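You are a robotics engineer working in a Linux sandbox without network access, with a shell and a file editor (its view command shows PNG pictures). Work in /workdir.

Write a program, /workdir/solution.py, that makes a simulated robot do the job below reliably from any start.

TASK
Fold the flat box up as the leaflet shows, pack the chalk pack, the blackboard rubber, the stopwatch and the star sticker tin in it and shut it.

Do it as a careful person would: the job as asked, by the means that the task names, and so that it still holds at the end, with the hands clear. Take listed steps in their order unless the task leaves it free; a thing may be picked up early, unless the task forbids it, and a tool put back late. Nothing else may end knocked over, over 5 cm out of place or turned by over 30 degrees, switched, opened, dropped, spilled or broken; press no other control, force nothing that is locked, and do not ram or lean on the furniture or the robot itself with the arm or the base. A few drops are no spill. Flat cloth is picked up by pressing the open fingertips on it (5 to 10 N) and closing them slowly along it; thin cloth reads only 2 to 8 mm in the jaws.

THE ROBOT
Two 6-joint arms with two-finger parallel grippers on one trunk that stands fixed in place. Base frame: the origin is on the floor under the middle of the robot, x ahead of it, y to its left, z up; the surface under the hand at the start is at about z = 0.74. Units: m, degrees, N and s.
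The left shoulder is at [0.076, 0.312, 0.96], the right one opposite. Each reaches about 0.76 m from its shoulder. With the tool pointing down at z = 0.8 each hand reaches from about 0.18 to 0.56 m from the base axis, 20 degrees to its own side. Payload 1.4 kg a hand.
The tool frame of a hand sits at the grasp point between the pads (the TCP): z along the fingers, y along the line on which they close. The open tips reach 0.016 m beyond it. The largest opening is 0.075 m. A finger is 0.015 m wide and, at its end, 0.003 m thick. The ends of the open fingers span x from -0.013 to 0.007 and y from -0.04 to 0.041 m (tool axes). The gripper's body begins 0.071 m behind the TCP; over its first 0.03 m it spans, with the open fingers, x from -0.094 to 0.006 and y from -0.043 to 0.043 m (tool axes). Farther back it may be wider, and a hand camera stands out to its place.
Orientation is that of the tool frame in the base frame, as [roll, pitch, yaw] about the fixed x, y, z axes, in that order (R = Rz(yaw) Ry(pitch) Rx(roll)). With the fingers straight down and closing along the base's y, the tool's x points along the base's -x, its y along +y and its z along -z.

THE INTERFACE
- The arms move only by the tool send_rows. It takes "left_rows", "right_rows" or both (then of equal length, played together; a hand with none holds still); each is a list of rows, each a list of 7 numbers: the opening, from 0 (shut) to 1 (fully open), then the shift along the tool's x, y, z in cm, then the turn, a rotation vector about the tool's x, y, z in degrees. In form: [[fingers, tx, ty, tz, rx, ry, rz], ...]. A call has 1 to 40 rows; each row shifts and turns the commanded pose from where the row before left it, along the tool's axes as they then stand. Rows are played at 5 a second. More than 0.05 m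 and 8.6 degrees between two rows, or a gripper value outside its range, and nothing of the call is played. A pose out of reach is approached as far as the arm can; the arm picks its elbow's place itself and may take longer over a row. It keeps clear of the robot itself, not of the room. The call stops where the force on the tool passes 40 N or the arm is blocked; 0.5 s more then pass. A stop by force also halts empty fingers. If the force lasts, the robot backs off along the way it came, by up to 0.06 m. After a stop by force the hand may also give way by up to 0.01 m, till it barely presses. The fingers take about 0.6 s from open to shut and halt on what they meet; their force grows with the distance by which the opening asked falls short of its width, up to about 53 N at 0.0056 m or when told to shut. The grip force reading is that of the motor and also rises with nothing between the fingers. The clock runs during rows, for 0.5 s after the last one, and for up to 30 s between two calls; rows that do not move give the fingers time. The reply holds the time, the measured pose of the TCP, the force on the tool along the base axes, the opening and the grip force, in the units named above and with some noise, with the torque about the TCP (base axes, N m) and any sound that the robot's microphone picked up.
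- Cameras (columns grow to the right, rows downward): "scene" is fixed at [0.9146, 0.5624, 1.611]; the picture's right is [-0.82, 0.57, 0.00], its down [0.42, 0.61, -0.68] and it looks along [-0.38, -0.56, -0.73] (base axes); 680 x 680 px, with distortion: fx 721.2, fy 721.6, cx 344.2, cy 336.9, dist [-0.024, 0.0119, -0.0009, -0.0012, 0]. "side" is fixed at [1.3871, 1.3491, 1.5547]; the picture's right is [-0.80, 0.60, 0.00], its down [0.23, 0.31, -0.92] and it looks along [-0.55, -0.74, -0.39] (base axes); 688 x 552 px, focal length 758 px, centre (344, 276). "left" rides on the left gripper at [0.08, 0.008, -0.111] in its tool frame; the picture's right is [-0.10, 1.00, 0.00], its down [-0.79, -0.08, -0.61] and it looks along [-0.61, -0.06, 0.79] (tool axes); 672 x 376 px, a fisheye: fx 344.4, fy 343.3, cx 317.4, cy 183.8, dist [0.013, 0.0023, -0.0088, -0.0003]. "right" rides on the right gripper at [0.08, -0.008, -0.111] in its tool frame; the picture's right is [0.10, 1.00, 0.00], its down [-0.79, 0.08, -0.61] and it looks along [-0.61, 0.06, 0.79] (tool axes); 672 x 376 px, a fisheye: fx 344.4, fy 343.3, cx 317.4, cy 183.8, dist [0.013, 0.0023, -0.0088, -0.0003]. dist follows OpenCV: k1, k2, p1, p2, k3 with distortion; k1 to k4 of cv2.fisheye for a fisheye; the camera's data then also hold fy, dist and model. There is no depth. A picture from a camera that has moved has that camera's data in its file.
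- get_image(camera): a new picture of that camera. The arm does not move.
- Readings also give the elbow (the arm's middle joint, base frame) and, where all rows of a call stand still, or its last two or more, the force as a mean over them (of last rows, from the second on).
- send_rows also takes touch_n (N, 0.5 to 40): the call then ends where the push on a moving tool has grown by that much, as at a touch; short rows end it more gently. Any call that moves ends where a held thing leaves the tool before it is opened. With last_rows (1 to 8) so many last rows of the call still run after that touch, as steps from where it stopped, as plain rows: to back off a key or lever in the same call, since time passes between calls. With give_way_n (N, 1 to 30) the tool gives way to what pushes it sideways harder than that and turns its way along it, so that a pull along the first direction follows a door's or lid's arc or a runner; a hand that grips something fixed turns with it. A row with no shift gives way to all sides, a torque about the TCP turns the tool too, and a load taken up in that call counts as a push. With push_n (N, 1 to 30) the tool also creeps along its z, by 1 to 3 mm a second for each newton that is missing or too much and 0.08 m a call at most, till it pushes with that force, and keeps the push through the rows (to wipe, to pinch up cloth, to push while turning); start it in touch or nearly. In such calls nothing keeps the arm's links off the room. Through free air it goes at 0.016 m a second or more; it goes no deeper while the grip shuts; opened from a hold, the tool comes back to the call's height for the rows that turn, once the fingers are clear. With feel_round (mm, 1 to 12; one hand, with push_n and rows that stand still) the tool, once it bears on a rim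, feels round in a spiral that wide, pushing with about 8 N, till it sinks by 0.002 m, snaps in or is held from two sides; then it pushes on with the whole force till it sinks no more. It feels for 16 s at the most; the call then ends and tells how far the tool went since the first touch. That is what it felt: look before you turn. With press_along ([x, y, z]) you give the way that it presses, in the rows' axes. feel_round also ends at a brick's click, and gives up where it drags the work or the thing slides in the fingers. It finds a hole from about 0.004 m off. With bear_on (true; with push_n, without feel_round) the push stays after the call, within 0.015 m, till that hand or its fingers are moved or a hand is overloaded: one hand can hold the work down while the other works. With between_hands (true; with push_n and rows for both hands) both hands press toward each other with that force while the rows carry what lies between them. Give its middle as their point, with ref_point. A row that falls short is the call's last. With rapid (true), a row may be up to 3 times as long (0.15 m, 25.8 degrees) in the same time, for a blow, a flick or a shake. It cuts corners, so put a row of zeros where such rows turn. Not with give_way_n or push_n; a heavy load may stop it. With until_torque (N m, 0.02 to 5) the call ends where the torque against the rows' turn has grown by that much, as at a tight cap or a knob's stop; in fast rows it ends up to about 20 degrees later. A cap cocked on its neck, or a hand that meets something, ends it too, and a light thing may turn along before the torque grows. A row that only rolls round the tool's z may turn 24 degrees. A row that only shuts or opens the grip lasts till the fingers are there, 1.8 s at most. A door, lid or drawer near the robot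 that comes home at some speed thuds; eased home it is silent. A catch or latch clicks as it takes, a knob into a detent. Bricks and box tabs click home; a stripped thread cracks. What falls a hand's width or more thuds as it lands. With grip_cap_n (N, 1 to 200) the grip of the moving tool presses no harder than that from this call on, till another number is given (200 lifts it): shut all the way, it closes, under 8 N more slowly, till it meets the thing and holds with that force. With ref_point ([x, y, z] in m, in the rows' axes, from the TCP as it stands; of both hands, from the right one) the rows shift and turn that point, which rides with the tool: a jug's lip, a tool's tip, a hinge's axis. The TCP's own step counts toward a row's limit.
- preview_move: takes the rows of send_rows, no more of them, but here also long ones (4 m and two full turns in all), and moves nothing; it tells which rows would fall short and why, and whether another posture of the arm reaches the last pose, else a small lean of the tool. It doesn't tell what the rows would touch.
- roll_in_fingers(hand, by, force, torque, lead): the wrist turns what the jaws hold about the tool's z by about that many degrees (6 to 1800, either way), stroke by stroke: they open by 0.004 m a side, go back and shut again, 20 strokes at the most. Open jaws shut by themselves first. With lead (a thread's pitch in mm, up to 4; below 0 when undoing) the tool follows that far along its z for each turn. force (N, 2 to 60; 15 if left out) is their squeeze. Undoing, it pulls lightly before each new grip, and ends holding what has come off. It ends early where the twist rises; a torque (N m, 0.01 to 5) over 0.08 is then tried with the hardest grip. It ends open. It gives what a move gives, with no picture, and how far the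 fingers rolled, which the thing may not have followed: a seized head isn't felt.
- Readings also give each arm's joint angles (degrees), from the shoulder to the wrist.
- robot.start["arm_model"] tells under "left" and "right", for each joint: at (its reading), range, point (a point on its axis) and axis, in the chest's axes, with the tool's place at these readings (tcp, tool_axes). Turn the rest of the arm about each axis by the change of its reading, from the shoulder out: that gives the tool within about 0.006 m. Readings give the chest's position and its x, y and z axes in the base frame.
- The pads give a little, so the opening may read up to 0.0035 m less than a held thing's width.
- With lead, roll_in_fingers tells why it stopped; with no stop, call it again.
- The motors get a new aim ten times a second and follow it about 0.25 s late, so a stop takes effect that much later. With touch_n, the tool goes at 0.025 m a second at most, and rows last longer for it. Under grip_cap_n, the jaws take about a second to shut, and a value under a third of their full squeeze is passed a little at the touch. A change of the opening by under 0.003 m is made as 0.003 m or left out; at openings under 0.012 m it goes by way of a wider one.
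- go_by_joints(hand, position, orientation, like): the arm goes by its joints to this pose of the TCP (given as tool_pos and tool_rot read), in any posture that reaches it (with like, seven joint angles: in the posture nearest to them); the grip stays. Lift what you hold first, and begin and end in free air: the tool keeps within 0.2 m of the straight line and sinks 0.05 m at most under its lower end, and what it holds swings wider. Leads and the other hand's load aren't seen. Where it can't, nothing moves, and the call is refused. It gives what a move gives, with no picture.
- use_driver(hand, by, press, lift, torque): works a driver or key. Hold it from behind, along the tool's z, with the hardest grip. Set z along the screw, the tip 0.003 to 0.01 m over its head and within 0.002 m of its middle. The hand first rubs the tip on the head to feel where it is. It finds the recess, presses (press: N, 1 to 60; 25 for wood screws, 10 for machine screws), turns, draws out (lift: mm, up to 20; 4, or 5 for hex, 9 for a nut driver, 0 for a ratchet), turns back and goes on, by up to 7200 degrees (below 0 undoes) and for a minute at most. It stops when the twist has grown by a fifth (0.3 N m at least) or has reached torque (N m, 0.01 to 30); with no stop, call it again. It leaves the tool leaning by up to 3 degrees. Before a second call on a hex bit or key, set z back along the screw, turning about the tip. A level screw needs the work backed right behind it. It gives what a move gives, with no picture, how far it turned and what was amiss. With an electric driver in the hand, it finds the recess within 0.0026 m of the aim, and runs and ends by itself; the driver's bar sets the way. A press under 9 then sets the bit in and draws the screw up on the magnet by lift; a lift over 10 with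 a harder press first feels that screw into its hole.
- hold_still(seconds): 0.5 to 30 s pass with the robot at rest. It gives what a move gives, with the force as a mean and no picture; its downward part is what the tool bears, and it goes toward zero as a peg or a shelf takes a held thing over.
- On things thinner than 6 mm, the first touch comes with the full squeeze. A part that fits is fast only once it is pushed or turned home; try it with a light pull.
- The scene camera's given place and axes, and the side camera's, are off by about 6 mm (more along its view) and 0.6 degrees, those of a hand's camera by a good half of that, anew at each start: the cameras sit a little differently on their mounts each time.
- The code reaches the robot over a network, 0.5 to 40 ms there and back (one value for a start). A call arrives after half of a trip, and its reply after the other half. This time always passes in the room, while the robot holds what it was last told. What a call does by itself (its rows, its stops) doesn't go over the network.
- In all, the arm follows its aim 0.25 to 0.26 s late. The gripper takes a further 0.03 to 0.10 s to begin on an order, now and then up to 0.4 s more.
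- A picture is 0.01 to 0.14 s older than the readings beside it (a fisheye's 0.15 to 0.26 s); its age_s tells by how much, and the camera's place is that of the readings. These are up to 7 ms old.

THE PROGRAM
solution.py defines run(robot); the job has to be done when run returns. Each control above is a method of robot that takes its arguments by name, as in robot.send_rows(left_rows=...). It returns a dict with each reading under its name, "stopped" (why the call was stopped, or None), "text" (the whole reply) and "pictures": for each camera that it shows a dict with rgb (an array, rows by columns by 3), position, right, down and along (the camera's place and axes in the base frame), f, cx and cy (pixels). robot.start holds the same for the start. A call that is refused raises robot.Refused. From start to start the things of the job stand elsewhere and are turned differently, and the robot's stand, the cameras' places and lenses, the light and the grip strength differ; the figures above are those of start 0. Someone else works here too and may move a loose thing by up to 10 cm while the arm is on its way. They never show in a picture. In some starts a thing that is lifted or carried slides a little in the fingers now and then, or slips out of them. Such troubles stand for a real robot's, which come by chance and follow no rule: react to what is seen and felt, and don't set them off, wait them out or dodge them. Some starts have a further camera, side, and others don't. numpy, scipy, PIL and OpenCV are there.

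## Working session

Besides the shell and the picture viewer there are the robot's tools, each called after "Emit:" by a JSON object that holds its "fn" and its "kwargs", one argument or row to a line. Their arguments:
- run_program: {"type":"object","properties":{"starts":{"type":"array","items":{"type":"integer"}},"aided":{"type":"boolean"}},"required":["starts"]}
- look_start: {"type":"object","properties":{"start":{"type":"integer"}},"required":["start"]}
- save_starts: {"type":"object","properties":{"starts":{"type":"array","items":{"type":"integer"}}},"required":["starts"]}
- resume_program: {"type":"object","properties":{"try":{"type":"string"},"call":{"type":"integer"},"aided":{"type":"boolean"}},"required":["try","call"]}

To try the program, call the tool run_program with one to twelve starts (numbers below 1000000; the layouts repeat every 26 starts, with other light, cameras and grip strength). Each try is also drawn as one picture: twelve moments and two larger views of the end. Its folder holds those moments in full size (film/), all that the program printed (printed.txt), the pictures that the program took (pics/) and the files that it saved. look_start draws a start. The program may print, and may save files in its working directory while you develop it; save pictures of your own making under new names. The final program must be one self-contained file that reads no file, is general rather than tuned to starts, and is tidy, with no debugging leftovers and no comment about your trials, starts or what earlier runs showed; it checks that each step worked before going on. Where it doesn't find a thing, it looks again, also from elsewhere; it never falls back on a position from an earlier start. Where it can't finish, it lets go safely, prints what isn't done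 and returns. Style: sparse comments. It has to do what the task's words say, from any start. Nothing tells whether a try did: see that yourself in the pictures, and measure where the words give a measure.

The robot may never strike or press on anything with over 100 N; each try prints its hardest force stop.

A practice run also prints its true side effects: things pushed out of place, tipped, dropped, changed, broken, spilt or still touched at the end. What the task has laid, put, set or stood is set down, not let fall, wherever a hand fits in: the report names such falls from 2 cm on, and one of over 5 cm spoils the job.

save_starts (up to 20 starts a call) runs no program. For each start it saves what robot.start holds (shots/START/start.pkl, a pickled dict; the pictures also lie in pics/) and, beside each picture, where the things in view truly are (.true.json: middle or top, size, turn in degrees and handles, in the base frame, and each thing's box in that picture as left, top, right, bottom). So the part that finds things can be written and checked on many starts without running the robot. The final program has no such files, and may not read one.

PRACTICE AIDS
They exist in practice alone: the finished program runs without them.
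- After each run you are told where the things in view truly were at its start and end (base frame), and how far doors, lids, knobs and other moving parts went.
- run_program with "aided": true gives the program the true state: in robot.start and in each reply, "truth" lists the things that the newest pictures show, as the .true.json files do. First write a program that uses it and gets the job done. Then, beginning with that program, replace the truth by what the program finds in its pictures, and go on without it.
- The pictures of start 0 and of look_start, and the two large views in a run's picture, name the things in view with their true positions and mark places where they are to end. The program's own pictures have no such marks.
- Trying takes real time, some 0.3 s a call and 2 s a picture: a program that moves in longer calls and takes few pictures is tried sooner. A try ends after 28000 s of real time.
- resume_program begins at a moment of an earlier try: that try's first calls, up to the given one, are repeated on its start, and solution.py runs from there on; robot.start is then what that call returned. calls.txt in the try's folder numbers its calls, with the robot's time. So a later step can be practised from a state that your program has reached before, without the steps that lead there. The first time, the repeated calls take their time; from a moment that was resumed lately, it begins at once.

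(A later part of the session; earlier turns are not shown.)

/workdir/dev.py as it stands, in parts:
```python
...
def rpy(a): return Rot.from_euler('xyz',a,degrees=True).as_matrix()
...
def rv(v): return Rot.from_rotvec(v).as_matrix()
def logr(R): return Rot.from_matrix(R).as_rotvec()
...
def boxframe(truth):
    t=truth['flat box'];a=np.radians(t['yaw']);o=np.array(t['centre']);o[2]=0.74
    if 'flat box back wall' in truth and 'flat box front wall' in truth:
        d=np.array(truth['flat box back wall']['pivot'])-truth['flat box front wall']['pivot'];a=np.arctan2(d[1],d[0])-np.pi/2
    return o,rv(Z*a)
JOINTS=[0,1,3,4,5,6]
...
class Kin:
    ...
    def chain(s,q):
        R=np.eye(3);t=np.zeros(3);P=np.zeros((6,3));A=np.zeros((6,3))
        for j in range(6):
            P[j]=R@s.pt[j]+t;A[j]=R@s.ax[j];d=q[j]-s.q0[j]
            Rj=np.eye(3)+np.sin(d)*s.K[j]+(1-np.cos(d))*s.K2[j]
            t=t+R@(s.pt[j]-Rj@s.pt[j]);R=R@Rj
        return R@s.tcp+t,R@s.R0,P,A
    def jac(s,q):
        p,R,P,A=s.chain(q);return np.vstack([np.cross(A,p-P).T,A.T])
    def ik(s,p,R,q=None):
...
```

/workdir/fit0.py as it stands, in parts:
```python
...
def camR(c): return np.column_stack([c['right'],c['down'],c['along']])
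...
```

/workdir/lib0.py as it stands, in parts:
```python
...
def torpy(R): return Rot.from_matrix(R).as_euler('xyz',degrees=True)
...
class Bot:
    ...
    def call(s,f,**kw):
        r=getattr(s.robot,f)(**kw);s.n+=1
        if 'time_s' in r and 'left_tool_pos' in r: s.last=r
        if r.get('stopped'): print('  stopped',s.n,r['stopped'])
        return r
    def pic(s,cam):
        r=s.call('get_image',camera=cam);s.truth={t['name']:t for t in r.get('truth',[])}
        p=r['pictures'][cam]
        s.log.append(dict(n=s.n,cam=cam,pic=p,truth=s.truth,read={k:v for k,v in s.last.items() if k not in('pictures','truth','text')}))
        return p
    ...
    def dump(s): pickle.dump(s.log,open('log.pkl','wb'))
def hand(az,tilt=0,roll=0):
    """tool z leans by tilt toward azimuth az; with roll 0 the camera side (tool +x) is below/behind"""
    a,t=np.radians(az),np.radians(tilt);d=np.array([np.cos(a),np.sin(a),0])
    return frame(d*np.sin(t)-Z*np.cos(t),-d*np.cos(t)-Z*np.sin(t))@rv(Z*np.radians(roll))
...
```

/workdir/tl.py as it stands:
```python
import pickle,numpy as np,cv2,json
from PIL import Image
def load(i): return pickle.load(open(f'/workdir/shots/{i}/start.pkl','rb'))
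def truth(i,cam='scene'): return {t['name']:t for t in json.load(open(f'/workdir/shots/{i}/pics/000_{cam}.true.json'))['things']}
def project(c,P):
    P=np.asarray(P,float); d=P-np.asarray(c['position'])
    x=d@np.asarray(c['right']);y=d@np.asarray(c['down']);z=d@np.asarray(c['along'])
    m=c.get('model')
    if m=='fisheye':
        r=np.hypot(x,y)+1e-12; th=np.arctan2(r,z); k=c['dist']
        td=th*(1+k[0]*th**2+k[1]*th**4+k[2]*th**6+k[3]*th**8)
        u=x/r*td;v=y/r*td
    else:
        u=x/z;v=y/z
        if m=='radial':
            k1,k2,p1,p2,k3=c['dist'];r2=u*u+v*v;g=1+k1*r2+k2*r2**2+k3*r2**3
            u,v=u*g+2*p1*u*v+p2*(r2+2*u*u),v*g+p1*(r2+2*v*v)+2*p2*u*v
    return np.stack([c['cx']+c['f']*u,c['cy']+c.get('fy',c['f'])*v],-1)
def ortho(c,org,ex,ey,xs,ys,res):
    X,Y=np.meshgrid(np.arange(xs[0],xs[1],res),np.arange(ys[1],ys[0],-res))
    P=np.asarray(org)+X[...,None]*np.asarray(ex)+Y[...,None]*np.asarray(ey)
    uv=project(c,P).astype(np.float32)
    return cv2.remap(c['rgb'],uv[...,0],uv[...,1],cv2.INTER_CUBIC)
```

```bash
cd /workdir; cat > fit1.py <<'EOF'
from fit0 import *
res=pickle.load(open('fit14.pkl','rb'));s=load(14)
o,B=boxframe(truth(14))
np.set_printoptions(suppress=True,linewidth=150)
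def grav(k,q):
    p,R,P,A=k.chain(q)
    pts=[(1,(P[1]+P[2])/2,1.3),(2,(P[2]+P[3])/2,1.0),(3,(P[3]+P[4])/2,.45),(4,(P[4]+P[5])/2,.4),(5,p+R@[-.04,0,-.09],.8)]
    return np.array([sum(np.cross(c-P[j],-9.81*m*Z)@A[j] for l,c,m in pts if l>=j) for j in range(6)])
for name in('right','left'):
    k=Kin(s,name);D=[]
    for e,c,m in res:
        if e['cam']!=name or len(m['d'])<50: continue
        r=e['read'];p=np.array(r[name+'_tool_pos']);R=rpy(r[name+'_tool_rot']);c0=e['pic']
        q,_=k.ik(p,R,np.radians(r[name+'_joint angles'])[JOINTS])
        oo=o+(np.array([0,-.0007,0.0003]) if e['truth'].get('flat box',{}).get('centre',[0,0,0])[2]>.7415 else 0)
        D.append(dict(q=q,p=p,R=R,tc=R.T@(c0['position']-p),Rc=R.T@camR(c0),m=m,c=c,o=oo,g=grav(k,q),F=r[name+'_mean force']))
    print(np.round(D[0]['tc'],4),np.round(np.std([d['tc'] for d in D],0),5))
    def cam(x,d,mode):
        dq=x[:6].copy()
        if mode>=1: dq+=x[12:18]*d['g']
        if mode>=2: dq+=x[18:24]*np.tanh(d['g']/.05)
        p,R,_,_=k.chain(d['q']+dq);c=dict(d['c']);c['position']=p+R@(d['tc']+x[6:9]);M=R@rv(x[9:12])@d['Rc']
        c['right'],c['down'],c['along']=M.T
        return c,p,R
    for mode in(0,1,2):
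        f=lambda x:np.concatenate([((project(cam(x,d,mode)[0],d['o']+d['m']['S']@B.T)-d['m']['uv'])*d['m']['n']).sum(1)*d['m']['w']*.3 for d in D]+[x[:6]/.04,x[6:9]/.003,x[9:12]/.006,x[12:18]/.01,x[18:]/.01])
        r=least_squares(f,np.zeros(24),x_scale=.01,loss='cauchy',f_scale=1);x=r.x
        print(name,mode,'cost %.1f'%r.cost,'dq',np.round(np.degrees(x[:6]),2),'cam',np.round(x[6:9]*1000,1),np.round(np.degrees(x[9:12]),2),'sag',np.round(np.degrees(x[12:18]),2),'bl',np.round(np.degrees(x[18:]),2))
        E=[]
        for d in D:
            c,p,R=cam(x,d,mode);dR=camR(d['c'])@camR(c).T;t=d['c']['position']+dR@(p-c['position'])+o-d['o']
            E.append(np.r_[1000*(t-p),np.degrees(logr(dR))])
            if mode==2: print('    ',np.round(E[-1],1),np.round(d['g'],1),d['F'])
        print('  rms',np.round(np.sqrt(np.mean(np.square(E),0)),2))
EOF
python3 fit1.py
```

```text
[ 0.08   -0.0079 -0.1117] [0.00035 0.00035 0.00016]
right 0 cost 195.8 dq [ 0.38  0.61  0.31 -0.48  2.01  2.69] cam [-2.4  5.3  0.7] [ 0.22 -0.43 -0.02] sag [0. 0. 0. 0. 0. 0.] bl [0. 0. 0. 0. 0. 0.]
  rms [0.82 1.68 1.75 0.23 0.33 0.28]
right 1 cost 171.0 dq [0.63 0.14 0.24 0.22 2.39 2.89] cam [-2.5  4.4  5.2] [-0.06 -0.35 -0.02] sag [-0.    0.01 -0.07  0.78  1.77  0.04] bl [0. 0. 0. 0. 0. 0.]
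  rms [0.69 1.54 1.13 0.3  0.24 0.23]
right 2 cost 153.7 dq [ 0.76 -0.04  0.34  0.44  2.52  2.95] cam [-2.7  3.9  6.7] [-0.12 -0.34 -0.02] sag [-0.    0.01 -0.13  0.34  4.57 -0.  ] bl [-0.   -0.    0.02  0.26 -0.26 -0.09]
     [-0.2 -0.4 -0.4  0.5 -0.1 -0.3] [ 0.  10.4  4.7  0.1 -0.  -0. ] [-3.17, -1.9, 1.03]
     [ 1.6 -2.3 -1.1 -0.  -0.4 -0.1] [ 0.   5.6  4.7  0.4 -0.2 -0. ] [2.58, 1.85, -0.39]
     [ 0.   0.8 -0.5  0.3  0.1  0.3] [ 0.  12.3  5.1 -0.1  0.  -0. ] [-9.27, -4.34, 0.48]
     [ 0.9 -1.6 -0.9  0.1  0.  -0. ] [ 0.   9.9  5.3  0.3  0.  -0. ] [3.95, 2.95, -0.23]
     [ 0.3  0.  -0.1  0.4  0.1  0.2] [ 0.   7.   4.2 -0.1  0.   0. ] [3.95, 1.17, -0.58]
     [-0.8 -3.4  0.2  0.7 -0.1  0.4] [ 0.   8.2  5.   0.4  0.1 -0. ] [-2.36, -2.04, 0.38]
     [ 0.9 -0.6 -0.1  0.1  0.2  0. ] [ 0.  10.8  5.3  0.4 -0.1 -0. ] [-4.7, -3.32, -0.29]
     [-0.1 -2.  -1.   0.3 -0.3  0. ] [ 0.   7.8  5.2  0.4  0.  -0. ] [3.35, 2.77, -0.21]
     [ 0.2  0.2 -1.3  0.1  0.1 -0.1] [ 0.  11.8  5.3  0.  -0.1 -0. ] [-6.2, -5.21, -1.03]
     [ 0.3 -0.4 -0.6  0.1 -0.1  0.2] [ 0.   4.3  4.7  0.4 -0.1 -0. ] [2.49, 2.88, -0.09]
     [-0.3 -0.  -2.   0.5 -0.5  0.2] [ 0.   6.9  5.1  0.6 -0.1  0. ] [-2.4, -0.22, 0.4]
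     [ 0.8 -1.2 -1.   0.3 -0.3 -0.1] [ 0.   6.7  4.9  0.2 -0.   0. ] [-0.93, -2.2, -0.91]
  rms [0.7  1.47 0.95 0.33 0.23 0.2 ]
[ 0.0806  0.0078 -0.1108] [0.00018 0.00014 0.00013]
left 0 cost 442.3 dq [-1.46  1.34  0.14  0.07 -1.63  0.38] cam [-5.9 -0.2 -3.5] [-0.2   0.39  0.02] sag [0. 0. 0. 0. 0. 0.] bl [0. 0. 0. 0. 0. 0.]
  rms [1.28 1.95 1.95 0.53 0.71 0.37]
left 1 cost 261.2 dq [-1.4   2.21 -1.74  1.12 -1.22  0.26] cam [-4.1 -0.4  2.1] [ 0.06 -0.15  0.02] sag [ 0.   -0.08  0.15  0.69  3.37  0.19] bl [0. 0. 0. 0. 0. 0.]
  rms [1.16 2.12 1.7  0.41 0.54 0.34]
left 2 cost 243.8 dq [-1.33  1.99 -1.66  1.03 -1.13  0.39] cam [-4.3 -0.3  2. ] [ 0.07 -0.08  0.01] sag [-0.   -0.07  0.17  0.59  2.25  0.01] bl [ 0.    0.07 -0.07  0.1   0.13  1.77]
     [ 0.   1.4  0.6  0.2 -0.1 -0.5] [ 0.  11.8  5.2  0.1 -0.   0. ] [-2.72, 5.42, 0.38]
     [-2.  -0.4  2.7  0.6 -0.   0.2] [ 0.  13.   5.8  0.5 -0.  -0. ] [-2.39, 2.32, 0.51]
     [ 0.2  1.8 -1.3  0.2 -0.2 -0. ] [ 0.  10.5  5.2  0.5  0.  -0. ] [2.55, -3.92, -0.51]
     [ 0.5  0.2  1.9  0.5 -0.2  0. ] [ 0.  11.4  5.1  0.1 -0.  -0. ] [-4.1, 4.69, 0.37]
     [ 0.7  0.2  1.3  0.3 -0.2 -0. ] [ 0.  12.6  5.4  0.2 -0.   0. ] [-5.39, 6.29, 0.26]
     [ 0.6  0.9 -0.4  0.1 -0.  -0. ] [ 0.  11.3  5.2  0.9  0.  -0. ] [4.24, -3.73, -1.19]
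     [-1.6  3.1 -0.6  0.1 -0.1 -0.6] [ 0.  11.4  5.8  0.7 -0.1  0. ] [-0.48, 0.03, -1.58]
     [ 0.9  1.7  0.6 -0.  -0.2 -0.2] [0.  9.6 5.4 0.7 0.  0. ] [4.2, -3.53, -0.41]
     [-1.   0.6  1.5  0.4 -0.1 -0.1] [ 0.  11.7  5.1 -0.1  0.  -0. ] [-3.8, 3.41, -0.32]
     [-2.  -2.3  0.9  0.6  0.  -0.3] [ 0.  13.2  5.4  0.1  0.   0. ] [-6.76, 5.27, 0.38]
     [-0.9  6.   4.2 -0.3 -1.8  0.9] [ 0.  10.5  4.8  0.3 -0.   0. ] [3.8, -3.3, -1.08]
     [-0.2  1.1 -0.9  0.2 -0.1  0. ] [ 0.  13.4  6.1  0.8 -0.2 -0. ] [-3.6, 8.64, -0.73]
     [ 0.2  0.6  0.7  0.5 -0.2 -0. ] [ 0.  12.7  5.2  0.1  0.   0. ] [-0.08, 0.02, 0.96]
     [-0.5  1.8 -0.   0.1 -0.1  0.1] [ 0.   8.8  5.2  0.5  0.  -0. ] [3.39, -2.07, -0.85]
  rms [1.03 2.16 1.62 0.36 0.51 0.34]
```

```bash
cd /workdir
cat > a1.py <<'EOF'
from fit0 import *
import re
np.set_printoptions(suppress=True,linewidth=150)
log=pickle.load(open('runs/006_start14/log.pkl','rb'));s=load(14)
lines=[l for l in open('runs/006_start14/printed.txt') if re.match('(right|left) ',l)]
es=[e for e in log[10:] if e['cam']!='scene'];prev=None
for l,e in zip(lines,es):
    v=[np.array(x.split(),float) for x in re.findall(r'\[(.*?)\]',l)];n=e['cam'];k=Kin(s,n);r=e['read']
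    p=np.array(r[n+'_tool_pos']);R=rpy(r[n+'_tool_rot']);q,_=k.ik(p,R,np.radians(r[n+'_joint angles'])[JOINTS])
    qc,_=k.ik(p-v[0]/1000,rv(-np.radians(v[1]))@R,q)
    tau=k.jac(q).T@np.r_[r[n+'_mean force'],r[n+'_torque']]
    if prev is not None: print(n[0],np.round(np.degrees(q-qc),2),np.round(np.degrees(q-prev)),np.round(tau,2))
    prev=q
# finger tips in the start pictures
ims=[]
for i in range(8):
    s=load(i)
    for n,(a,b) in (('left',(200,380)),('right',(200,380))):
        im=s['pictures'][n]['rgb'];ims.append(np.hstack([im[115:175,a:a+60],im[115:175,b:b+60]]))
Image.fromarray(cv2.resize(np.vstack([np.hstack(ims[j:j+4]) for j in range(0,16,4)]),None,fx=3,fy=3)).save('v/a.png')
EOF
python3 a1.py
```

```text
r [-0.27  0.75 -0.53  0.42 -0.39 -0.42] [ 13. -36.  41. -16.  15. 118.] [ 0.03 -0.23 -1.08 -0.69 -0.04  0.08]
r [ 0.21 -1.72  2.02 -1.38  0.47  0.59] [-10.  52. -74.  40. -16. -67.] [0.08 1.33 2.88 2.37 0.   0.12]
r [-0.15  0.81 -0.45  0.32 -0.61 -0.39] [ 12. -25.  32. -21.   2.  84.] [-0.25 -0.44 -1.56 -1.17  0.02  0.17]
r [ 0.41  0.66 -0.54  0.21  0.89  0.53] [-32. -14.  28.  -1.  -3.  -5.] [-0.07 -0.35 -1.42 -0.94 -0.06  0.23]
r [-0.09 -0.54  0.54  0.25  0.33  0.26] [ 37.   3.  -9. -11.  -6. -61.] [ 0.12  0.31  1.11  0.8  -0.05  0.03]
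r [ 0.18 -0.71  0.63 -0.42 -0.33 -0.27] [ -9.  18. -24.   7.  18.  80.] [ 0.14  0.92  2.04  1.41 -0.04 -0.29]
r [-0.19  0.83 -0.42  0.27  0.24  0.28] [  4. -21.  24.  -0. -11. -66.] [-0.14 -0.34 -1.45 -1.03  0.06  0.12]
r [-0.12 -0.57  0.55  0.36  0.69  0.41] [  8.   8. -12.  -6. -16. -72.] [-0.02  0.7   1.84  1.29  0.05  0.23]
r [-0.12  0.61 -0.4   0.2  -0.38  0.44] [  6.  -3.  12. -12.   7.  -3.] [ 0.04 -0.25 -1.13 -0.8  -0.1  -0.02]
r [ 0.12 -0.9   0.77 -0.44 -0.3   0.3 ] [-15.  27. -48.  47.  16.  -1.] [-0.47  1.21  2.38  1.84 -0.16  0.31]
r [ 0.34  0.74 -0.74  0.5  -0.23 -0.44] [ -6. -53.  80. -41.   7. 155.] [ 0.3  -0.36 -1.32 -0.8  -0.21  0.08]
r [ 0.25 -0.54  0.59  0.24  0.36  0.38] [ -12.   15.  -19.   -4.   -1. -104.] [ 0.06  0.19  0.81  0.58 -0.02  0.07]
r [-0.16 -0.11  0.62 -0.48  0.27 -0.27] [ 30.  -0.  -5.  19. -10.  15.] [-0.12  0.41  0.95  0.48  0.12 -0.08]
l [ 0.09 -0.96  0.57 -0.07 -0.42  0.28] [ 16.  38. -50.  14.   1. -60.] [-0.05  0.71  1.8   1.46 -0.13  0.21]
l [-0.15 -0.87  0.59  0.2  -0.45 -0.36] [-25.   7. -15.  -7.   4.  78.] [-0.01  0.32  0.9   0.9  -0.05 -0.11]
l [-0.03  0.84 -0.43  0.32  0.39  0.39] [ 20. -20.  39. -20.  -8. -38.] [-0.26 -0.46 -1.52 -1.08  0.12  0.02]
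l [-0.21 -0.6   0.39 -0.29 -0.35  0.39] [-16.  10. -17.  21.   2. -24.] [-0.3   0.81  1.99  1.49  0.03  0.17]
l [-0.29 -0.77  0.47 -0.3  -0.58 -0.77] [  1.  10. -18.   5.   1.  13.] [-0.24  1.14  2.35  1.93  0.    0.05]
l [-0.23  1.2  -1.02  0.85  0.74 -0.3 ] [  1. -13.  35. -48.  -2.  37.] [-0.4  -0.45 -1.72 -1.13  0.22 -0.01]
l [ 0.31  0.73  0.6  -0.63 -0.61  0.45] [ 24.  -4. -17.  29.   6. -24.] [ 0.2   0.69  0.45  0.05 -0.12  0.05]
l [-0.08  1.01 -0.8   0.41  0.58  0.13] [-27. -11.  25. -13.  -9. -23.] [-0.23 -0.57 -1.87 -1.31  0.13 -0.05]
l [-0.06 -0.52  0.17 -0.07 -0.74  0.14] [ -0.  20. -37.  44.   2. -18.] [-0.07  0.69  1.49  1.17 -0.1   0.19]
l [ 0.25 -0.59  0.01  0.12 -0.24 -0.56] [ -5.  16. -19.  -3.   1. 107.] [ 0.49  1.24  2.25  2.02 -0.09 -0.34]
l [-0.24  1.05 -0.36  0.29 -0.29  0.08] [   6.  -24.   46.  -28.    2. -110.] [-0.05 -0.45 -1.62 -1.21  0.   -0.12]
l [-0.07 -0.52 -0.23  0.21 -0.5  -0.44] [ 18.  17. -44.  10.  17. 141.] [-0.37  1.4   2.49  2.14  0.07 -0.4 ]
l [-0.06 -0.49 -0.31 -0.31  0.53  0.26] [-24.   2.   8.  13. -17. -59.] [-0.01 -0.45 -0.22  0.01  0.01  0.03]
l [-0.24  1.14 -0.54  0.52 -0.3  -0.09] [  5. -37.  49. -25.   2.  32.] [-0.44 -0.11 -1.13 -0.88  0.15  0.11]
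```

View /workdir/v/a.png

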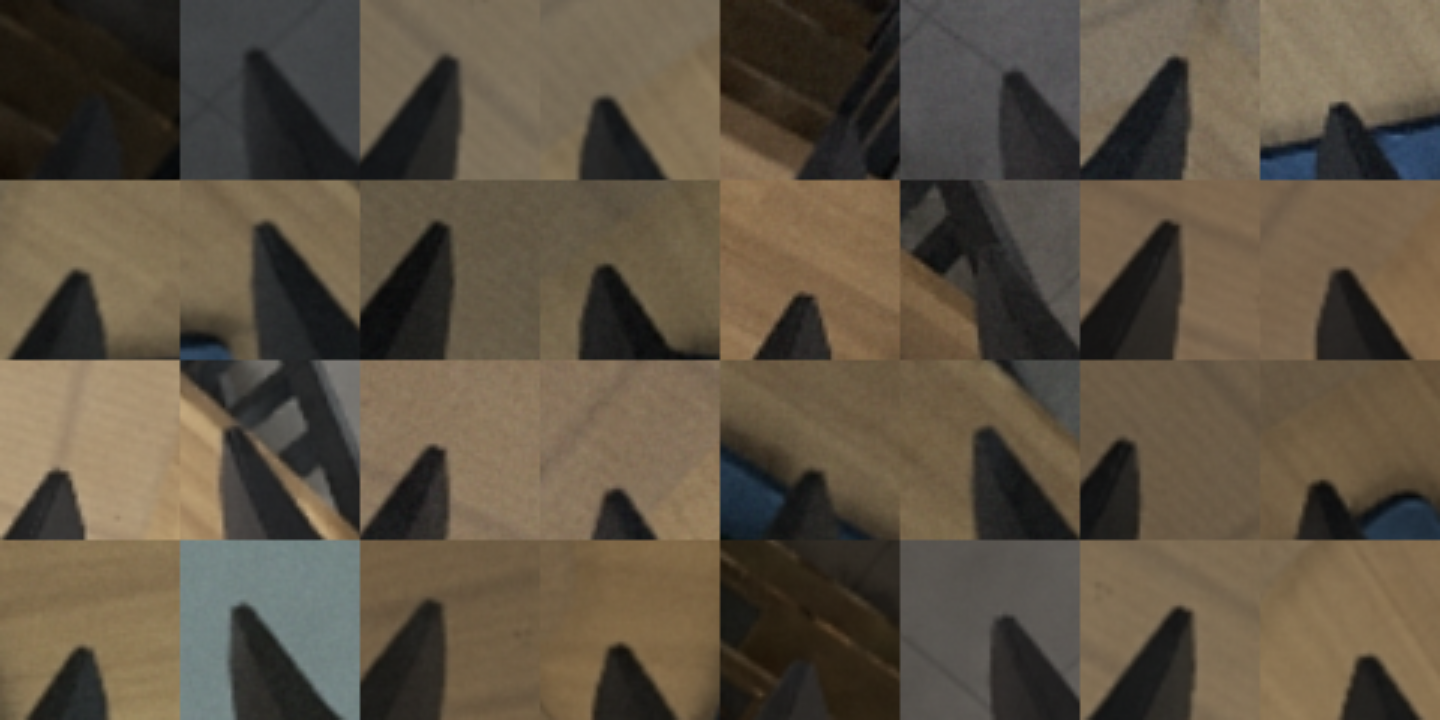

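```bash
cd /workdir; cat > a2.py <<'EOF'
from fit0 import *
np.set_printoptions(suppress=True,linewidth=150)
def tip(c,uv):
    x0,y0=int(uv[0])-30,int(uv[1])-32
    im=cv2.GaussianBlur(c['rgb'][y0:y0+70,x0:x0+60,0].astype(np.float32),(0,0),.7)
    bg=np.median(im[:8]);dk=np.percentile(im[-10:],10)
    if bg<2*dk or im[:8].min()<.7*bg: return None
    up=cv2.resize(im,None,fx=4,fy=4,interpolation=cv2.INTER_CUBIC)
    n,lab=cv2.connectedComponents((up<(bg+dk)/2).astype(np.uint8));j=np.bincount(lab[-4:].ravel(),minlength=n);j[0]=0
    ys,xs=np.nonzero(lab==j.argmax());top=ys.min();sel=ys<top+8
    if np.ptp(xs[sel])>44: return None
    return np.array([x0+(xs[sel].mean()+.5)/4-.5,y0+top/4-.5])
if __name__=='__main__':
  acc={}
  for i in range(26):
    s=load(i)
    for n in('left','right'):
        c=s['pictures'][n];p=np.array(s[n+'_tool_pos']);R=rpy(s[n+'_tool_rot'])
        if i<3: print(n,np.round(R.T@(c['position']-p)*1000,1),np.round(R.T@c['along'],3),c['f'],c['cx'],c['cy'])
        out=[]
        for sg in(-1,1):
            uv=tip(c,project(c,p+R@[.006,sg*.0385,.012]))
            if uv is None: break
            out.append(uv)
        else:
            r=least_squares(lambda x:np.concatenate([project(c,p+R@[x[0],x[1]+sg*.0385,x[2]])-u for sg,u in zip((-1,1),out)]),[.006,0,.012],x_scale=.01)
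            acc.setdefault(n,[]).append(np.r_[r.x*1000,np.abs(r.fun).max()])
  for n,v in acc.items(): v=np.array(v);print(n,len(v),np.median(v,0).round(1),v.mean(0).round(1),v.std(0).round(1))
EOF
python3 a2.py
```

```text
left [  80.5    7.6 -111. ] [-0.611 -0.06   0.79 ] 344.4 317.4 183.8
right [  80.    -8.5 -111.8] [-0.61   0.059  0.79 ] 344.4 317.4 183.8
left [  80.4    8.1 -111.2] [-0.609 -0.06   0.791] 344.4 317.4 183.8
right [  81.5   -7.3 -111.8] [-0.61   0.059  0.79 ] 344.4 317.4 183.8
left [  80.     7.7 -111.1] [-0.609 -0.06   0.791] 344.4 317.4 183.8
right [  79.8   -8.4 -111.5] [-0.61   0.059  0.79 ] 344.4 317.4 183.8
right 24 [ 8.  -1.2  9.6  0.2] [ 7.7 -0.7 11.1  0.3] [3.2 2.5 3.9 0.2]
left 3 [ 4.5 -0.7 16.8  0.2] [ 3.3  0.6 15.9  0.3] [2.4 2.7 3.1 0.1]
```

```bash
cd /workdir
cat > cal0.py <<'EOF'
from a2 import *
res=pickle.load(open('fit14.pkl','rb'));s=load(14)
log=pickle.load(open('runs/006_start14/log.pkl','rb'))
o,B=boxframe(truth(14))
def grav(k,q):
    p,R,P,A=k.chain(q)
    pts=[(1,(P[1]+P[2])/2,1.3),(2,(P[2]+P[3])/2,1.0),(3,(P[3]+P[4])/2,.45),(4,(P[4]+P[5])/2,.4),(5,p+R@[-.04,0,-.09],.8)]
    return np.array([sum(np.cross(c-P[j],-9.81*m*Z)@A[j] for l,c,m in pts if l>=j) for j in range(6)])
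out={}
for name in('right','left'):
    k=Kin(s,name);D=[]
    for e,c,m in res:
        if e['cam']!=name or len(m['d'])<65: continue
        r=e['read'];p=np.array(r[name+'_tool_pos']);R=rpy(r[name+'_tool_rot']);c0=e['pic']
        q,_=k.ik(p,R,np.radians(r[name+'_joint angles'])[JOINTS])
        oo=o+(np.array([0,-.0007,0.0003]) if e['truth'].get('flat box',{}).get('centre',[0,0,0])[2]>.7415 else 0)
        D.append(dict(q=q,p=p,R=R,tc=R.T@(c0['position']-p),Rc=R.T@camR(c0),m=m,c=c,o=oo,g=grav(k,q)))
    c=s['pictures'][name] if name=='right' else log[0]['pic'];r=s if name=='right' else log[0]['read']
    p=np.array(r[name+'_tool_pos']);R=rpy(r[name+'_tool_rot'])
    tips=[tip(c,project(c,p+R@[.006,sg*.0385,.012])) for sg in(-1,1)];print(tips)
    def cam(x,d):
        p,R,_,_=k.chain(d['q']+x[:6]+x[12:18]*d['g']);c=dict(d['c']);c['position']=p+R@(d['tc']+x[6:9]);M=R@rv(x[9:12])@d['Rc']
        c['right'],c['down'],c['along']=M.T
        return c,p,R
    def ft(x):
        c,p,R=cam(x,D[0]);return np.concatenate([project(c,p+R@[.007,sg*.0385,.0115])-u for sg,u in zip((-1,1),tips)])/.5
    f=lambda x:np.concatenate([((project(cam(x,d)[0],d['o']+d['m']['S']@B.T)-d['m']['uv'])*d['m']['n']).sum(1)*d['m']['w']*.2 for d in D]+[ft(x),x[:6]/.03,x[6:9]/.004,x[9:12]/.006,x[12:18]/[1e-4,.001,.002,.01,.03,.01]])
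    r=least_squares(f,np.zeros(18),x_scale=.01,loss='soft_l1',f_scale=1);x=r.x
    print(name,'cost %.1f'%r.cost,'dq',np.round(np.degrees(x[:6]),2),'cam',np.round(x[6:9]*1000,1),np.round(np.degrees(x[9:12]),2),'sag',np.round(np.degrees(x[12:18]),2),ft(x).round(1))
    out[name]=x
pickle.dump(out,open('cal14.pkl','wb'))
EOF
python3 cal0.py
cat > lib1.py <<'EOF'
def grav(k,q):
    p,R,P,A=k.chain(q)
    pts=[(1,(P[1]+P[2])/2,1.3),(2,(P[2]+P[3])/2,1.0),(3,(P[3]+P[4])/2,.45),(4,(P[4]+P[5])/2,.4),(5,p+R@[-.04,0,-.09],.8)]
    return np.array([sum(np.cross(c-P[j],-9.81*m*Z)@A[j] for l,c,m in pts if l>=j) for j in range(6)])
DEAD=np.radians([.2,.7,.5,.3,.35,.35])
class Hand:
    def __init__(s,bot,name,start,x):
        s.bot=bot;s.name=name;s.k=Kin(start,name);s.x=x;s.sync();s.grip=min(1,s.width/.075)
    def off(s,q): return s.x[:6]+s.x[12:18]*grav(s.k,q)
    def qread(s):
        r=s.bot.last;return s.k.ik(np.array(r[s.name+'_tool_pos']),rpy(r[s.name+'_tool_rot']),np.radians(r[s.name+'_joint angles'])[JOINTS])[0]
    def true(s):
        q=s.qread();return s.k.chain(q+s.off(q))[:2]
    def sync(s):
        s.q=s.qread();s.cp,s.cR=s.k.chain(s.q)[:2];s.p,s.R=s.true();s.lag=np.zeros(6)
    @property
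    def force(s): return np.array(s.bot.last.get(s.name+'_mean force',s.bot.last[s.name+'_ft_force']))
    @property
    def width(s): return s.bot.last[s.name+'_grip_width']
    def line(s,p=None,R=None,g=None,step=0.02,turn=6,n=1,start=None):
        p0,R0,g0=start or (s.p,s.R,s.grip)
        p=p0 if p is None else np.asarray(p,float);R=R0 if R is None else R;g=g0 if g is None else g
        w=logr(R0.T@R)
        n=max(n,int(np.ceil(np.linalg.norm(p-p0)/step)),int(np.ceil(np.degrees(np.linalg.norm(w))/turn)))
        return [(p0+(p-p0)*k/n,R0@rv(w*k/n),g0+(g-g0)*k/n) for k in range(1,n+1)]
    def rows(s,path):
        out=[]
        for p,R,g in path:
            q,m=s.k.ik(p,R,s.q+s.off(s.q));q=q-s.off(q)
            if m<0: print('  OUT OF REACH',s.name,np.round(p,3),m,np.degrees(q).round())
            s.lag=np.clip(s.lag+(q-s.q)/np.radians(.25),-1,1);s.q=q
            cp,cR=s.k.chain(q+s.lag*DEAD)[:2]
            out.append([float(np.clip(g,0,1)),*(100*s.cR.T@(cp-s.cp)).tolist(),*np.degrees(logr(s.cR.T@cR)).tolist()])
            s.p,s.R,s.grip,s.cp,s.cR=np.array(p),R,g,cp,cR
        return out
    def play(s,path,**kw): return s.bot.play({s.name:path},**kw)
    def to(s,p=None,R=None,g=None,step=0.02,turn=6,n=1,**kw): return s.play(s.line(p,R,g,step,turn,n),**kw)
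    def jump(s,p,R):
        q,m=s.k.ik(np.array(p),R);q=q-s.off(q);cp,cR=s.k.chain(q)[:2]
        if m<0: print('  OUT OF REACH',s.name,np.round(p,3),m,np.degrees(q).round())
        r=s.bot.call('go_by_joints',hand=s.name,position=cp.tolist(),orientation=torpy(cR).tolist())
        s.p,s.R,s.cp,s.cR,s.q,s.lag=np.array(p),R,cp,cR,q,np.zeros(6)
        return r
SHORT={'left side':'Ls','right side':'Rs','front wall':'F','wall top':'T','inner wall':'I','back wall':'B','lid':'lid','lid flap':'tuck','left lid wing':'Lw','right lid wing':'Rw','left front ear':'LF','right front ear':'RF','left back ear':'LB','right back ear':'RB'}
class Bot2(Bot):
    def __init__(s,robot,n):
        s.robot=robot;s.last=robot.start;s.n=0;s.log=[]
        if 'left_tool_pos' not in s.last: s.last=robot.hold_still(seconds=.5)
        st=pickle.load(open(f'/workdir/shots/{n}/start.pkl','rb'));cal=pickle.load(open(f'/workdir/cal{n}.pkl','rb'))
        s.L=Hand(s,'left',st,cal['left']);s.R=Hand(s,'right',st,cal['right']);s.arms={'left':s.L,'right':s.R}
        s.locate()
    def locate(s):
        t={x['name']:x for x in s.last['truth']}
        if 'flat box' in t:
            s.o,s.B=boxframe(t);s.az=np.degrees(np.arctan2(s.B[1,0],s.B[0,0]))
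    def W(s,*v): return s.o+s.B@np.array(v,float)/1000
    def inbox(s,p): return np.round(1000*s.B.T@(p-s.o),1)
    def state(s,tag='',tips={}):
        t={x['name']:x for x in s.last['truth']};out=f'{tag} #{s.n}'
        if 'flat box' in t: out+=f" box{s.inbox(np.array(t['flat box']['centre']))} {t['flat box']['yaw']-s.az:.0f} t{t['flat box']['tilt']}"
        out+=' '+' '.join(f"{v}={t['flat box '+k]['now']:.0f}" for k,v in SHORT.items() if 'flat box '+k in t and abs(t['flat box '+k]['now'])>.6)
        for h,tp in tips.items():
            p,R=h.true();out+=f" |{h.name[0]} {s.inbox(p+R@tp)} e{np.round(1000*s.B.T@(p+R@tp-h.p-h.R@tp),1)} F{np.round(s.B.T@h.force,1)} w{1000*h.width:.0f}"
        print(out)
EOF
cat > e2.py <<'EOF'
def run(robot):
    np.set_printoptions(suppress=True)
    b=Bot2(robot,14);L,R=b.L,b.R
    try:
        L.jump([0.3,0.3,0.93],hand(0))
        TIP=np.array([0,0,.0115]);tp={R:TIP}
        R0=hand(b.az+90)
        R.jump(b.W(0,0,60)-R0@TIP,R0);R.to(g=0,n=4)
        for z in (20,10,6,4,2,0,-3,-6,-12,-20):
            R.to(b.W(0,0,z)-R0@TIP,step=.01);b.state('down %d'%z,tp)
        R.to(b.W(0,0,30)-R0@TIP,g=1,n=4)
        # inner finger on the base, outer finger on the table beyond the right side's edge
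        IN=np.array([0,-1,0])*np.sign(R0[:,1]@b.B[:,0]);tip=lambda g:TIP+IN*g*.0375
        Rr=lambda a: rv(-b.B[:,1]*np.radians(a))@R0
        def at(x,z,a,g): return (b.W(x,0,z)-Rr(a)@tip(g),Rr(a),g)
        R.to(*at(82,20,-3,1));R.to(*at(82,-15,-3,1),step=.005);b.state('press',{R:tip(1)});b.pic('right')
        for g,a in [(.9,-3),(.86,-1),(.84,2),(.82,5),(.8,9),(.78,14),(.76,20),(.74,26),(.72,32),(.7,38)]:
            R.to(*at(82,-15,a,g),n=2);b.state('roll %d'%a,{R:tip(g)})
            if a in(5,20,38): b.pic('right');b.pic('scene')
        R.to(g=1,n=4);b.state('open');R.to(R.p+.05*Z);b.state('up');b.pic('scene')
    finally: b.dump()
EOF
cat lib0.py kin0.py lib1.py e2.py > solution.py
```

```text
[array([211.86693548, 133.25      ]), array([400.65506329, 148.75      ])]
right cost 105.9 dq [0.59 0.11 0.09 0.06 2.35 2.59] cam [-2.7  5.5  5. ] [ 0.02 -0.35  0.26] sag [-0.    0.   -0.01  0.69  1.63  0.01] [ 2.   1.   0.5 -0.6]
[array([222.53506098, 147.25      ]), array([409.43634969, 131.75      ])]
left cost 161.3 dq [-1.32  1.85 -1.52  1.16 -1.21  0.4 ] cam [-4.2  0.2  3.1] [ 0.05 -0.12  0.1 ] sag [-0.   -0.06  0.12  0.77  2.87  0.1 ] [ 0.4  0.5  0.6 -0.4]
```

Emit:
{"fn": "run_program", "kwargs": {
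  "starts": [14],
  "aided": true
}}

```text
start 14: the program ran to its end; ended at 31 s after 36 calls; force stops 0; side effects: none; picture: runs/007_start14/film.png
truly, at the start (base frame, m): flat box middle [0.364, -0.112, 0.741], turned -132.0 degrees; chalk pack middle [0.488, 0.113, 0.754], turned 51.0 degrees; flat box inside top [0.366, -0.113, 0.743], turned -132.0 degrees; blackboard rubber middle [0.558, 0.051, 0.754], turned 44.0 degrees; stopwatch middle [0.563, 0.197, 0.753], turned 58.0 degrees; star sticker tin middle [0.633, 0.132, 0.753], turned 33.0 degrees; flat box front wall middle [0.282, -0.038, 0.741], turned to -0.0 degrees (shut 90.0, open 0.0); flat box right side middle [0.28, -0.206, 0.741], turned to 0.0 degrees (shut 90.0, open 0.0); flat box wall top middle [0.261, -0.019, 0.741], turned to -0.0 degrees (shut 90.0, open 0.0); flat box left front ear middle [0.365, 0.057, 0.741], turned to -0.0 degrees (shut 90.0, open 0.0); flat box right front ear middle [0.196, -0.131, 0.741], turned to -0.0 degrees (shut 90.0, open 0.0); flat box inner wall middle [0.241, -0.001, 0.741], turned to -0.0 degrees (shut 90.0, open 0.0); flat box back wall middle [0.447, -0.187, 0.741], turned to -0.0 degrees (shut 90.0, open 0.0); flat box left side middle [0.449, -0.018, 0.741], turned to 0.0 degrees (shut 90.0, open 0.0); flat box right back ear middle [0.362, -0.28, 0.741], turned to 0.0 degrees (shut 90.0, open 0.0); desk things tray middle [0.558, 0.119, 0.746], turned 48.0 degrees
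truly, at the end (base frame, m): flat box middle [0.363, -0.114, 0.742], turned -132.0 degrees; chalk pack middle [0.488, 0.113, 0.754], turned 51.0 degrees; flat box inside top [0.364, -0.115, 0.743], turned -132.0 degrees; blackboard rubber middle [0.558, 0.051, 0.754], turned 44.0 degrees; stopwatch middle [0.563, 0.197, 0.753], turned 58.0 degrees; star sticker tin middle [0.633, 0.132, 0.753], turned 33.0 degrees; flat box right side middle [0.279, -0.208, 0.743], turned to 2.5 degrees (shut 90.0, open 0.0); flat box right back ear middle [0.362, -0.282, 0.743], turned to 0.0 degrees (shut 90.0, open 0.0); flat box right front ear middle [0.195, -0.133, 0.743], turned to 0.0 degrees (shut 90.0, open 0.0); flat box back wall middle [0.446, -0.189, 0.742], turned to -0.0 degrees (shut 90.0, open 0.0); flat box front wall middle [0.28, -0.04, 0.742], turned to 0.0 degrees (shut 90.0, open 0.0); flat box wall top middle [0.259, -0.021, 0.742], turned to -0.0 degrees (shut 90.0, open 0.0); flat box inner wall middle [0.239, -0.003, 0.742], turned to -0.0 degrees (shut 90.0, open 0.0); flat box left side middle [0.447, -0.02, 0.742], turned to 0.0 degrees (shut 90.0, open 0.0); flat box right lid wing middle [0.45, -0.348, 0.742], turned to 0.0 degrees (shut 90.0, open 0.0); flat box lid middle [0.525, -0.259, 0.741], turned to 0.0 degrees (shut 90.0, open 0.0)
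truly, parts that move: flat box front wall turns from 90 (shut) to 0 (open) degrees: -0 at the start, -0 to 0.1 on the way, 0 at the end; flat box right side turns from 90 (shut) to 0 (open) degrees: 0 at the start, 0 to 18 on the way, 2.5 at the end; flat box wall top turns from 90 (shut) to 0 (open) degrees: -0 at the start, -0 to -0 on the way, -0 at the end; flat box left front ear turns from 90 (shut) to 0 (open) degrees: -0 at the start, -0 to -0 on the way, 0 at the end; flat box right front ear turns from 90 (shut) to 0 (open) degrees: -0 at the start, -0 to -0 on the way, 0 at the end; flat box inner wall turns from 90 (shut) to 0 (open) degrees: -0 at the start, -0 to -0 on the way, -0 at the end; flat box back wall turns from 90 (shut) to 0 (open) degrees: -0 at the start, -0 to -0 on the way, -0 at the end; flat box left side turns from 90 (shut) to 0 (open) degrees: 0 at the start, 0 to 0 on the way, 0 at the end
down 20 #4 box[0. 0. 1.] -0 t0  |r [ 1.9 -0.5 19.1] e[ 1.9 -0.5 -0.9] F[-1.1  0.9  0.9] w0
down 10 #5 box[0. 0. 1.] -0 t0  |r [ 1.8 -1.2  9.5] e[ 1.8 -1.2 -0.5] F[-0.3 -0.4  2.2] w0
down 6 #6 box[0. 0. 1.] -0 t0  |r [ 2.1 -1.3  5.8] e[ 2.1 -1.3 -0.2] F[-0.8 -0.   1.8] w0
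down 4 #7 box[0. 0. 1.] -0 t0  |r [ 2.2 -0.9  5.6] e[ 2.2 -0.9  1.6] F[ 1.  -0.2  3.6] w0
down 2 #8 box[0. 0. 1.] -0 t0  |r [ 2.1 -1.   5.5] e[ 2.1 -1.   3.5] F[ 1.3 -0.4  4.3] w0
down 0 #9 box[0. 0. 1.] -0 t0  |r [ 2.1 -1.   5.3] e[ 2.1 -1.   5.3] F[ 1.6 -1.3  6. ] w0
down -3 #10 box[0. 0. 1.] -0 t0  |r [ 1.8 -1.7  5. ] e[ 1.8 -1.7  8. ] F[ 0.6 -0.2  8.7] w0
down -6 #11 box[0. 0. 1.] -0 t0  |r [ 1.8 -1.6  4.8] e[ 1.8 -1.6 10.8] F[ 2.6 -0.9 10.2] w0
down -12 #12 box[0. 0. 1.] -0 t0  |r [ 1.8 -1.5  4.5] e[ 1.8 -1.5 16.5] F[ 2.3  0.3 11.8] w0
down -20 #13 box[0. 0. 1.] -0 t0  |r [ 2.1 -1.9  3.8] e[ 2.1 -1.9 23.8] F[ 5.5  0.1 18.1] w0
press #16 box[5.  0.4 2. ] -0 t0  |r [84.3 -1.6  4.2] e[ 2.3 -1.6 19.2] F[ 2.1  0.2 30.9] w75
roll -3 #18 box[6.4 0.4 1. ] -0 t0  |r [88.6 -2.1  4.2] e[ 6.6 -2.1 19.2] F[10.9  0.6 29.1] w70
roll -1 #19 box[5.  0.4 1. ] -0 t0 Rs=3 |r [90.4 -1.7  4.1] e[ 8.4 -1.7 19.1] F[11.   2.5 27.1] w67
roll 2 #20 box[5.  0.4 1. ] -0 t0 Rs=8 |r [90.6 -1.6  4.6] e[ 8.6 -1.6 19.6] F[10.1  2.1 24.5] w66
roll 5 #21 box[5.  0.4 1. ] -0 t0 Rs=12 |r [91.  -2.   4.6] e[ 9.  -2.  19.6] F[ 8.2  3.2 22.3] w65
roll 9 #24 box[5.  0.4 1. ] -0 t0 Rs=18 |r [91.5 -2.2  5. ] e[ 9.5 -2.2 20. ] F[ 7.1  1.2 19.4] w63
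roll 14 #25 box[2.2 0.6 1. ] -0 t0 Rs=2 |r [91.6 -2.1  4.7] e[ 9.6 -2.1 19.7] F[ 5.3  1.  17.1] w58
roll 20 #26 box[2.2 0.6 1. ] -0 t0 Rs=2 |r [91.7 -2.1  4.7] e[ 9.7 -2.1 19.7] F[ 3.7  0.2 14.6] w59
roll 26 #29 box[2.9 1.3 1. ] -0 t0 Rs=2 |r [91.  -2.4  4.2] e[ 9.  -2.4 19.2] F[ 2.2  1.4 12.6] w55
roll 32 #30 box[2.9 1.3 1. ] -0 t0 Rs=2 |r [91.4 -2.5  4.9] e[ 9.4 -2.5 19.9] F[ 3.8  1.  10.7] w55
roll 38 #31 box[3.6 0.5 1. ] -0 t0 Rs=2 |r [91.  -2.6  4.4] e[ 9.  -2.6 19.4] F[ 4.7 -0.1 10. ] w52
open #34 box[3.6 0.5 1. ] -0 t0 Rs=2
up #35 box[2.2 0.6 2. ] -0 t0 Rs=2
```

```bash
cd /workdir
python3 -c "
from tl import *
ims=[]
for i in range(26):
    s=load(i);P=s['pictures']
    f=lambda c:ortho(c,[0,0,.74],[0,-1,0],[1,0,0],(-.75,.75),(-.1,1.1),0.0052)
    a=f(P['scene']);b=f(P['side']);m=a.sum(2)==0;a[m]=b[m]
    px=lambda x,y:(int((.75-y)/.0052),int((1.1-x)/.0052))
    for y in(-.3,.3): cv2.circle(a,px(.06,y),5,(255,0,0),-1)
    cv2.circle(a,px(.33,-.13),2,(0,255,0),-1);cv2.line(a,px(.33,-.13),px(.59,-.35),(0,255,0))
    cv2.putText(a,str(i),(5,20),0,.7,(255,255,0),2);ims.append(a)
ims+=[a*0]*2
Image.fromarray(np.vstack([np.hstack(ims[j:j+7]) for j in range(0,28,7)])).save('v/a.png')
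"
```

```text
(no output)
```

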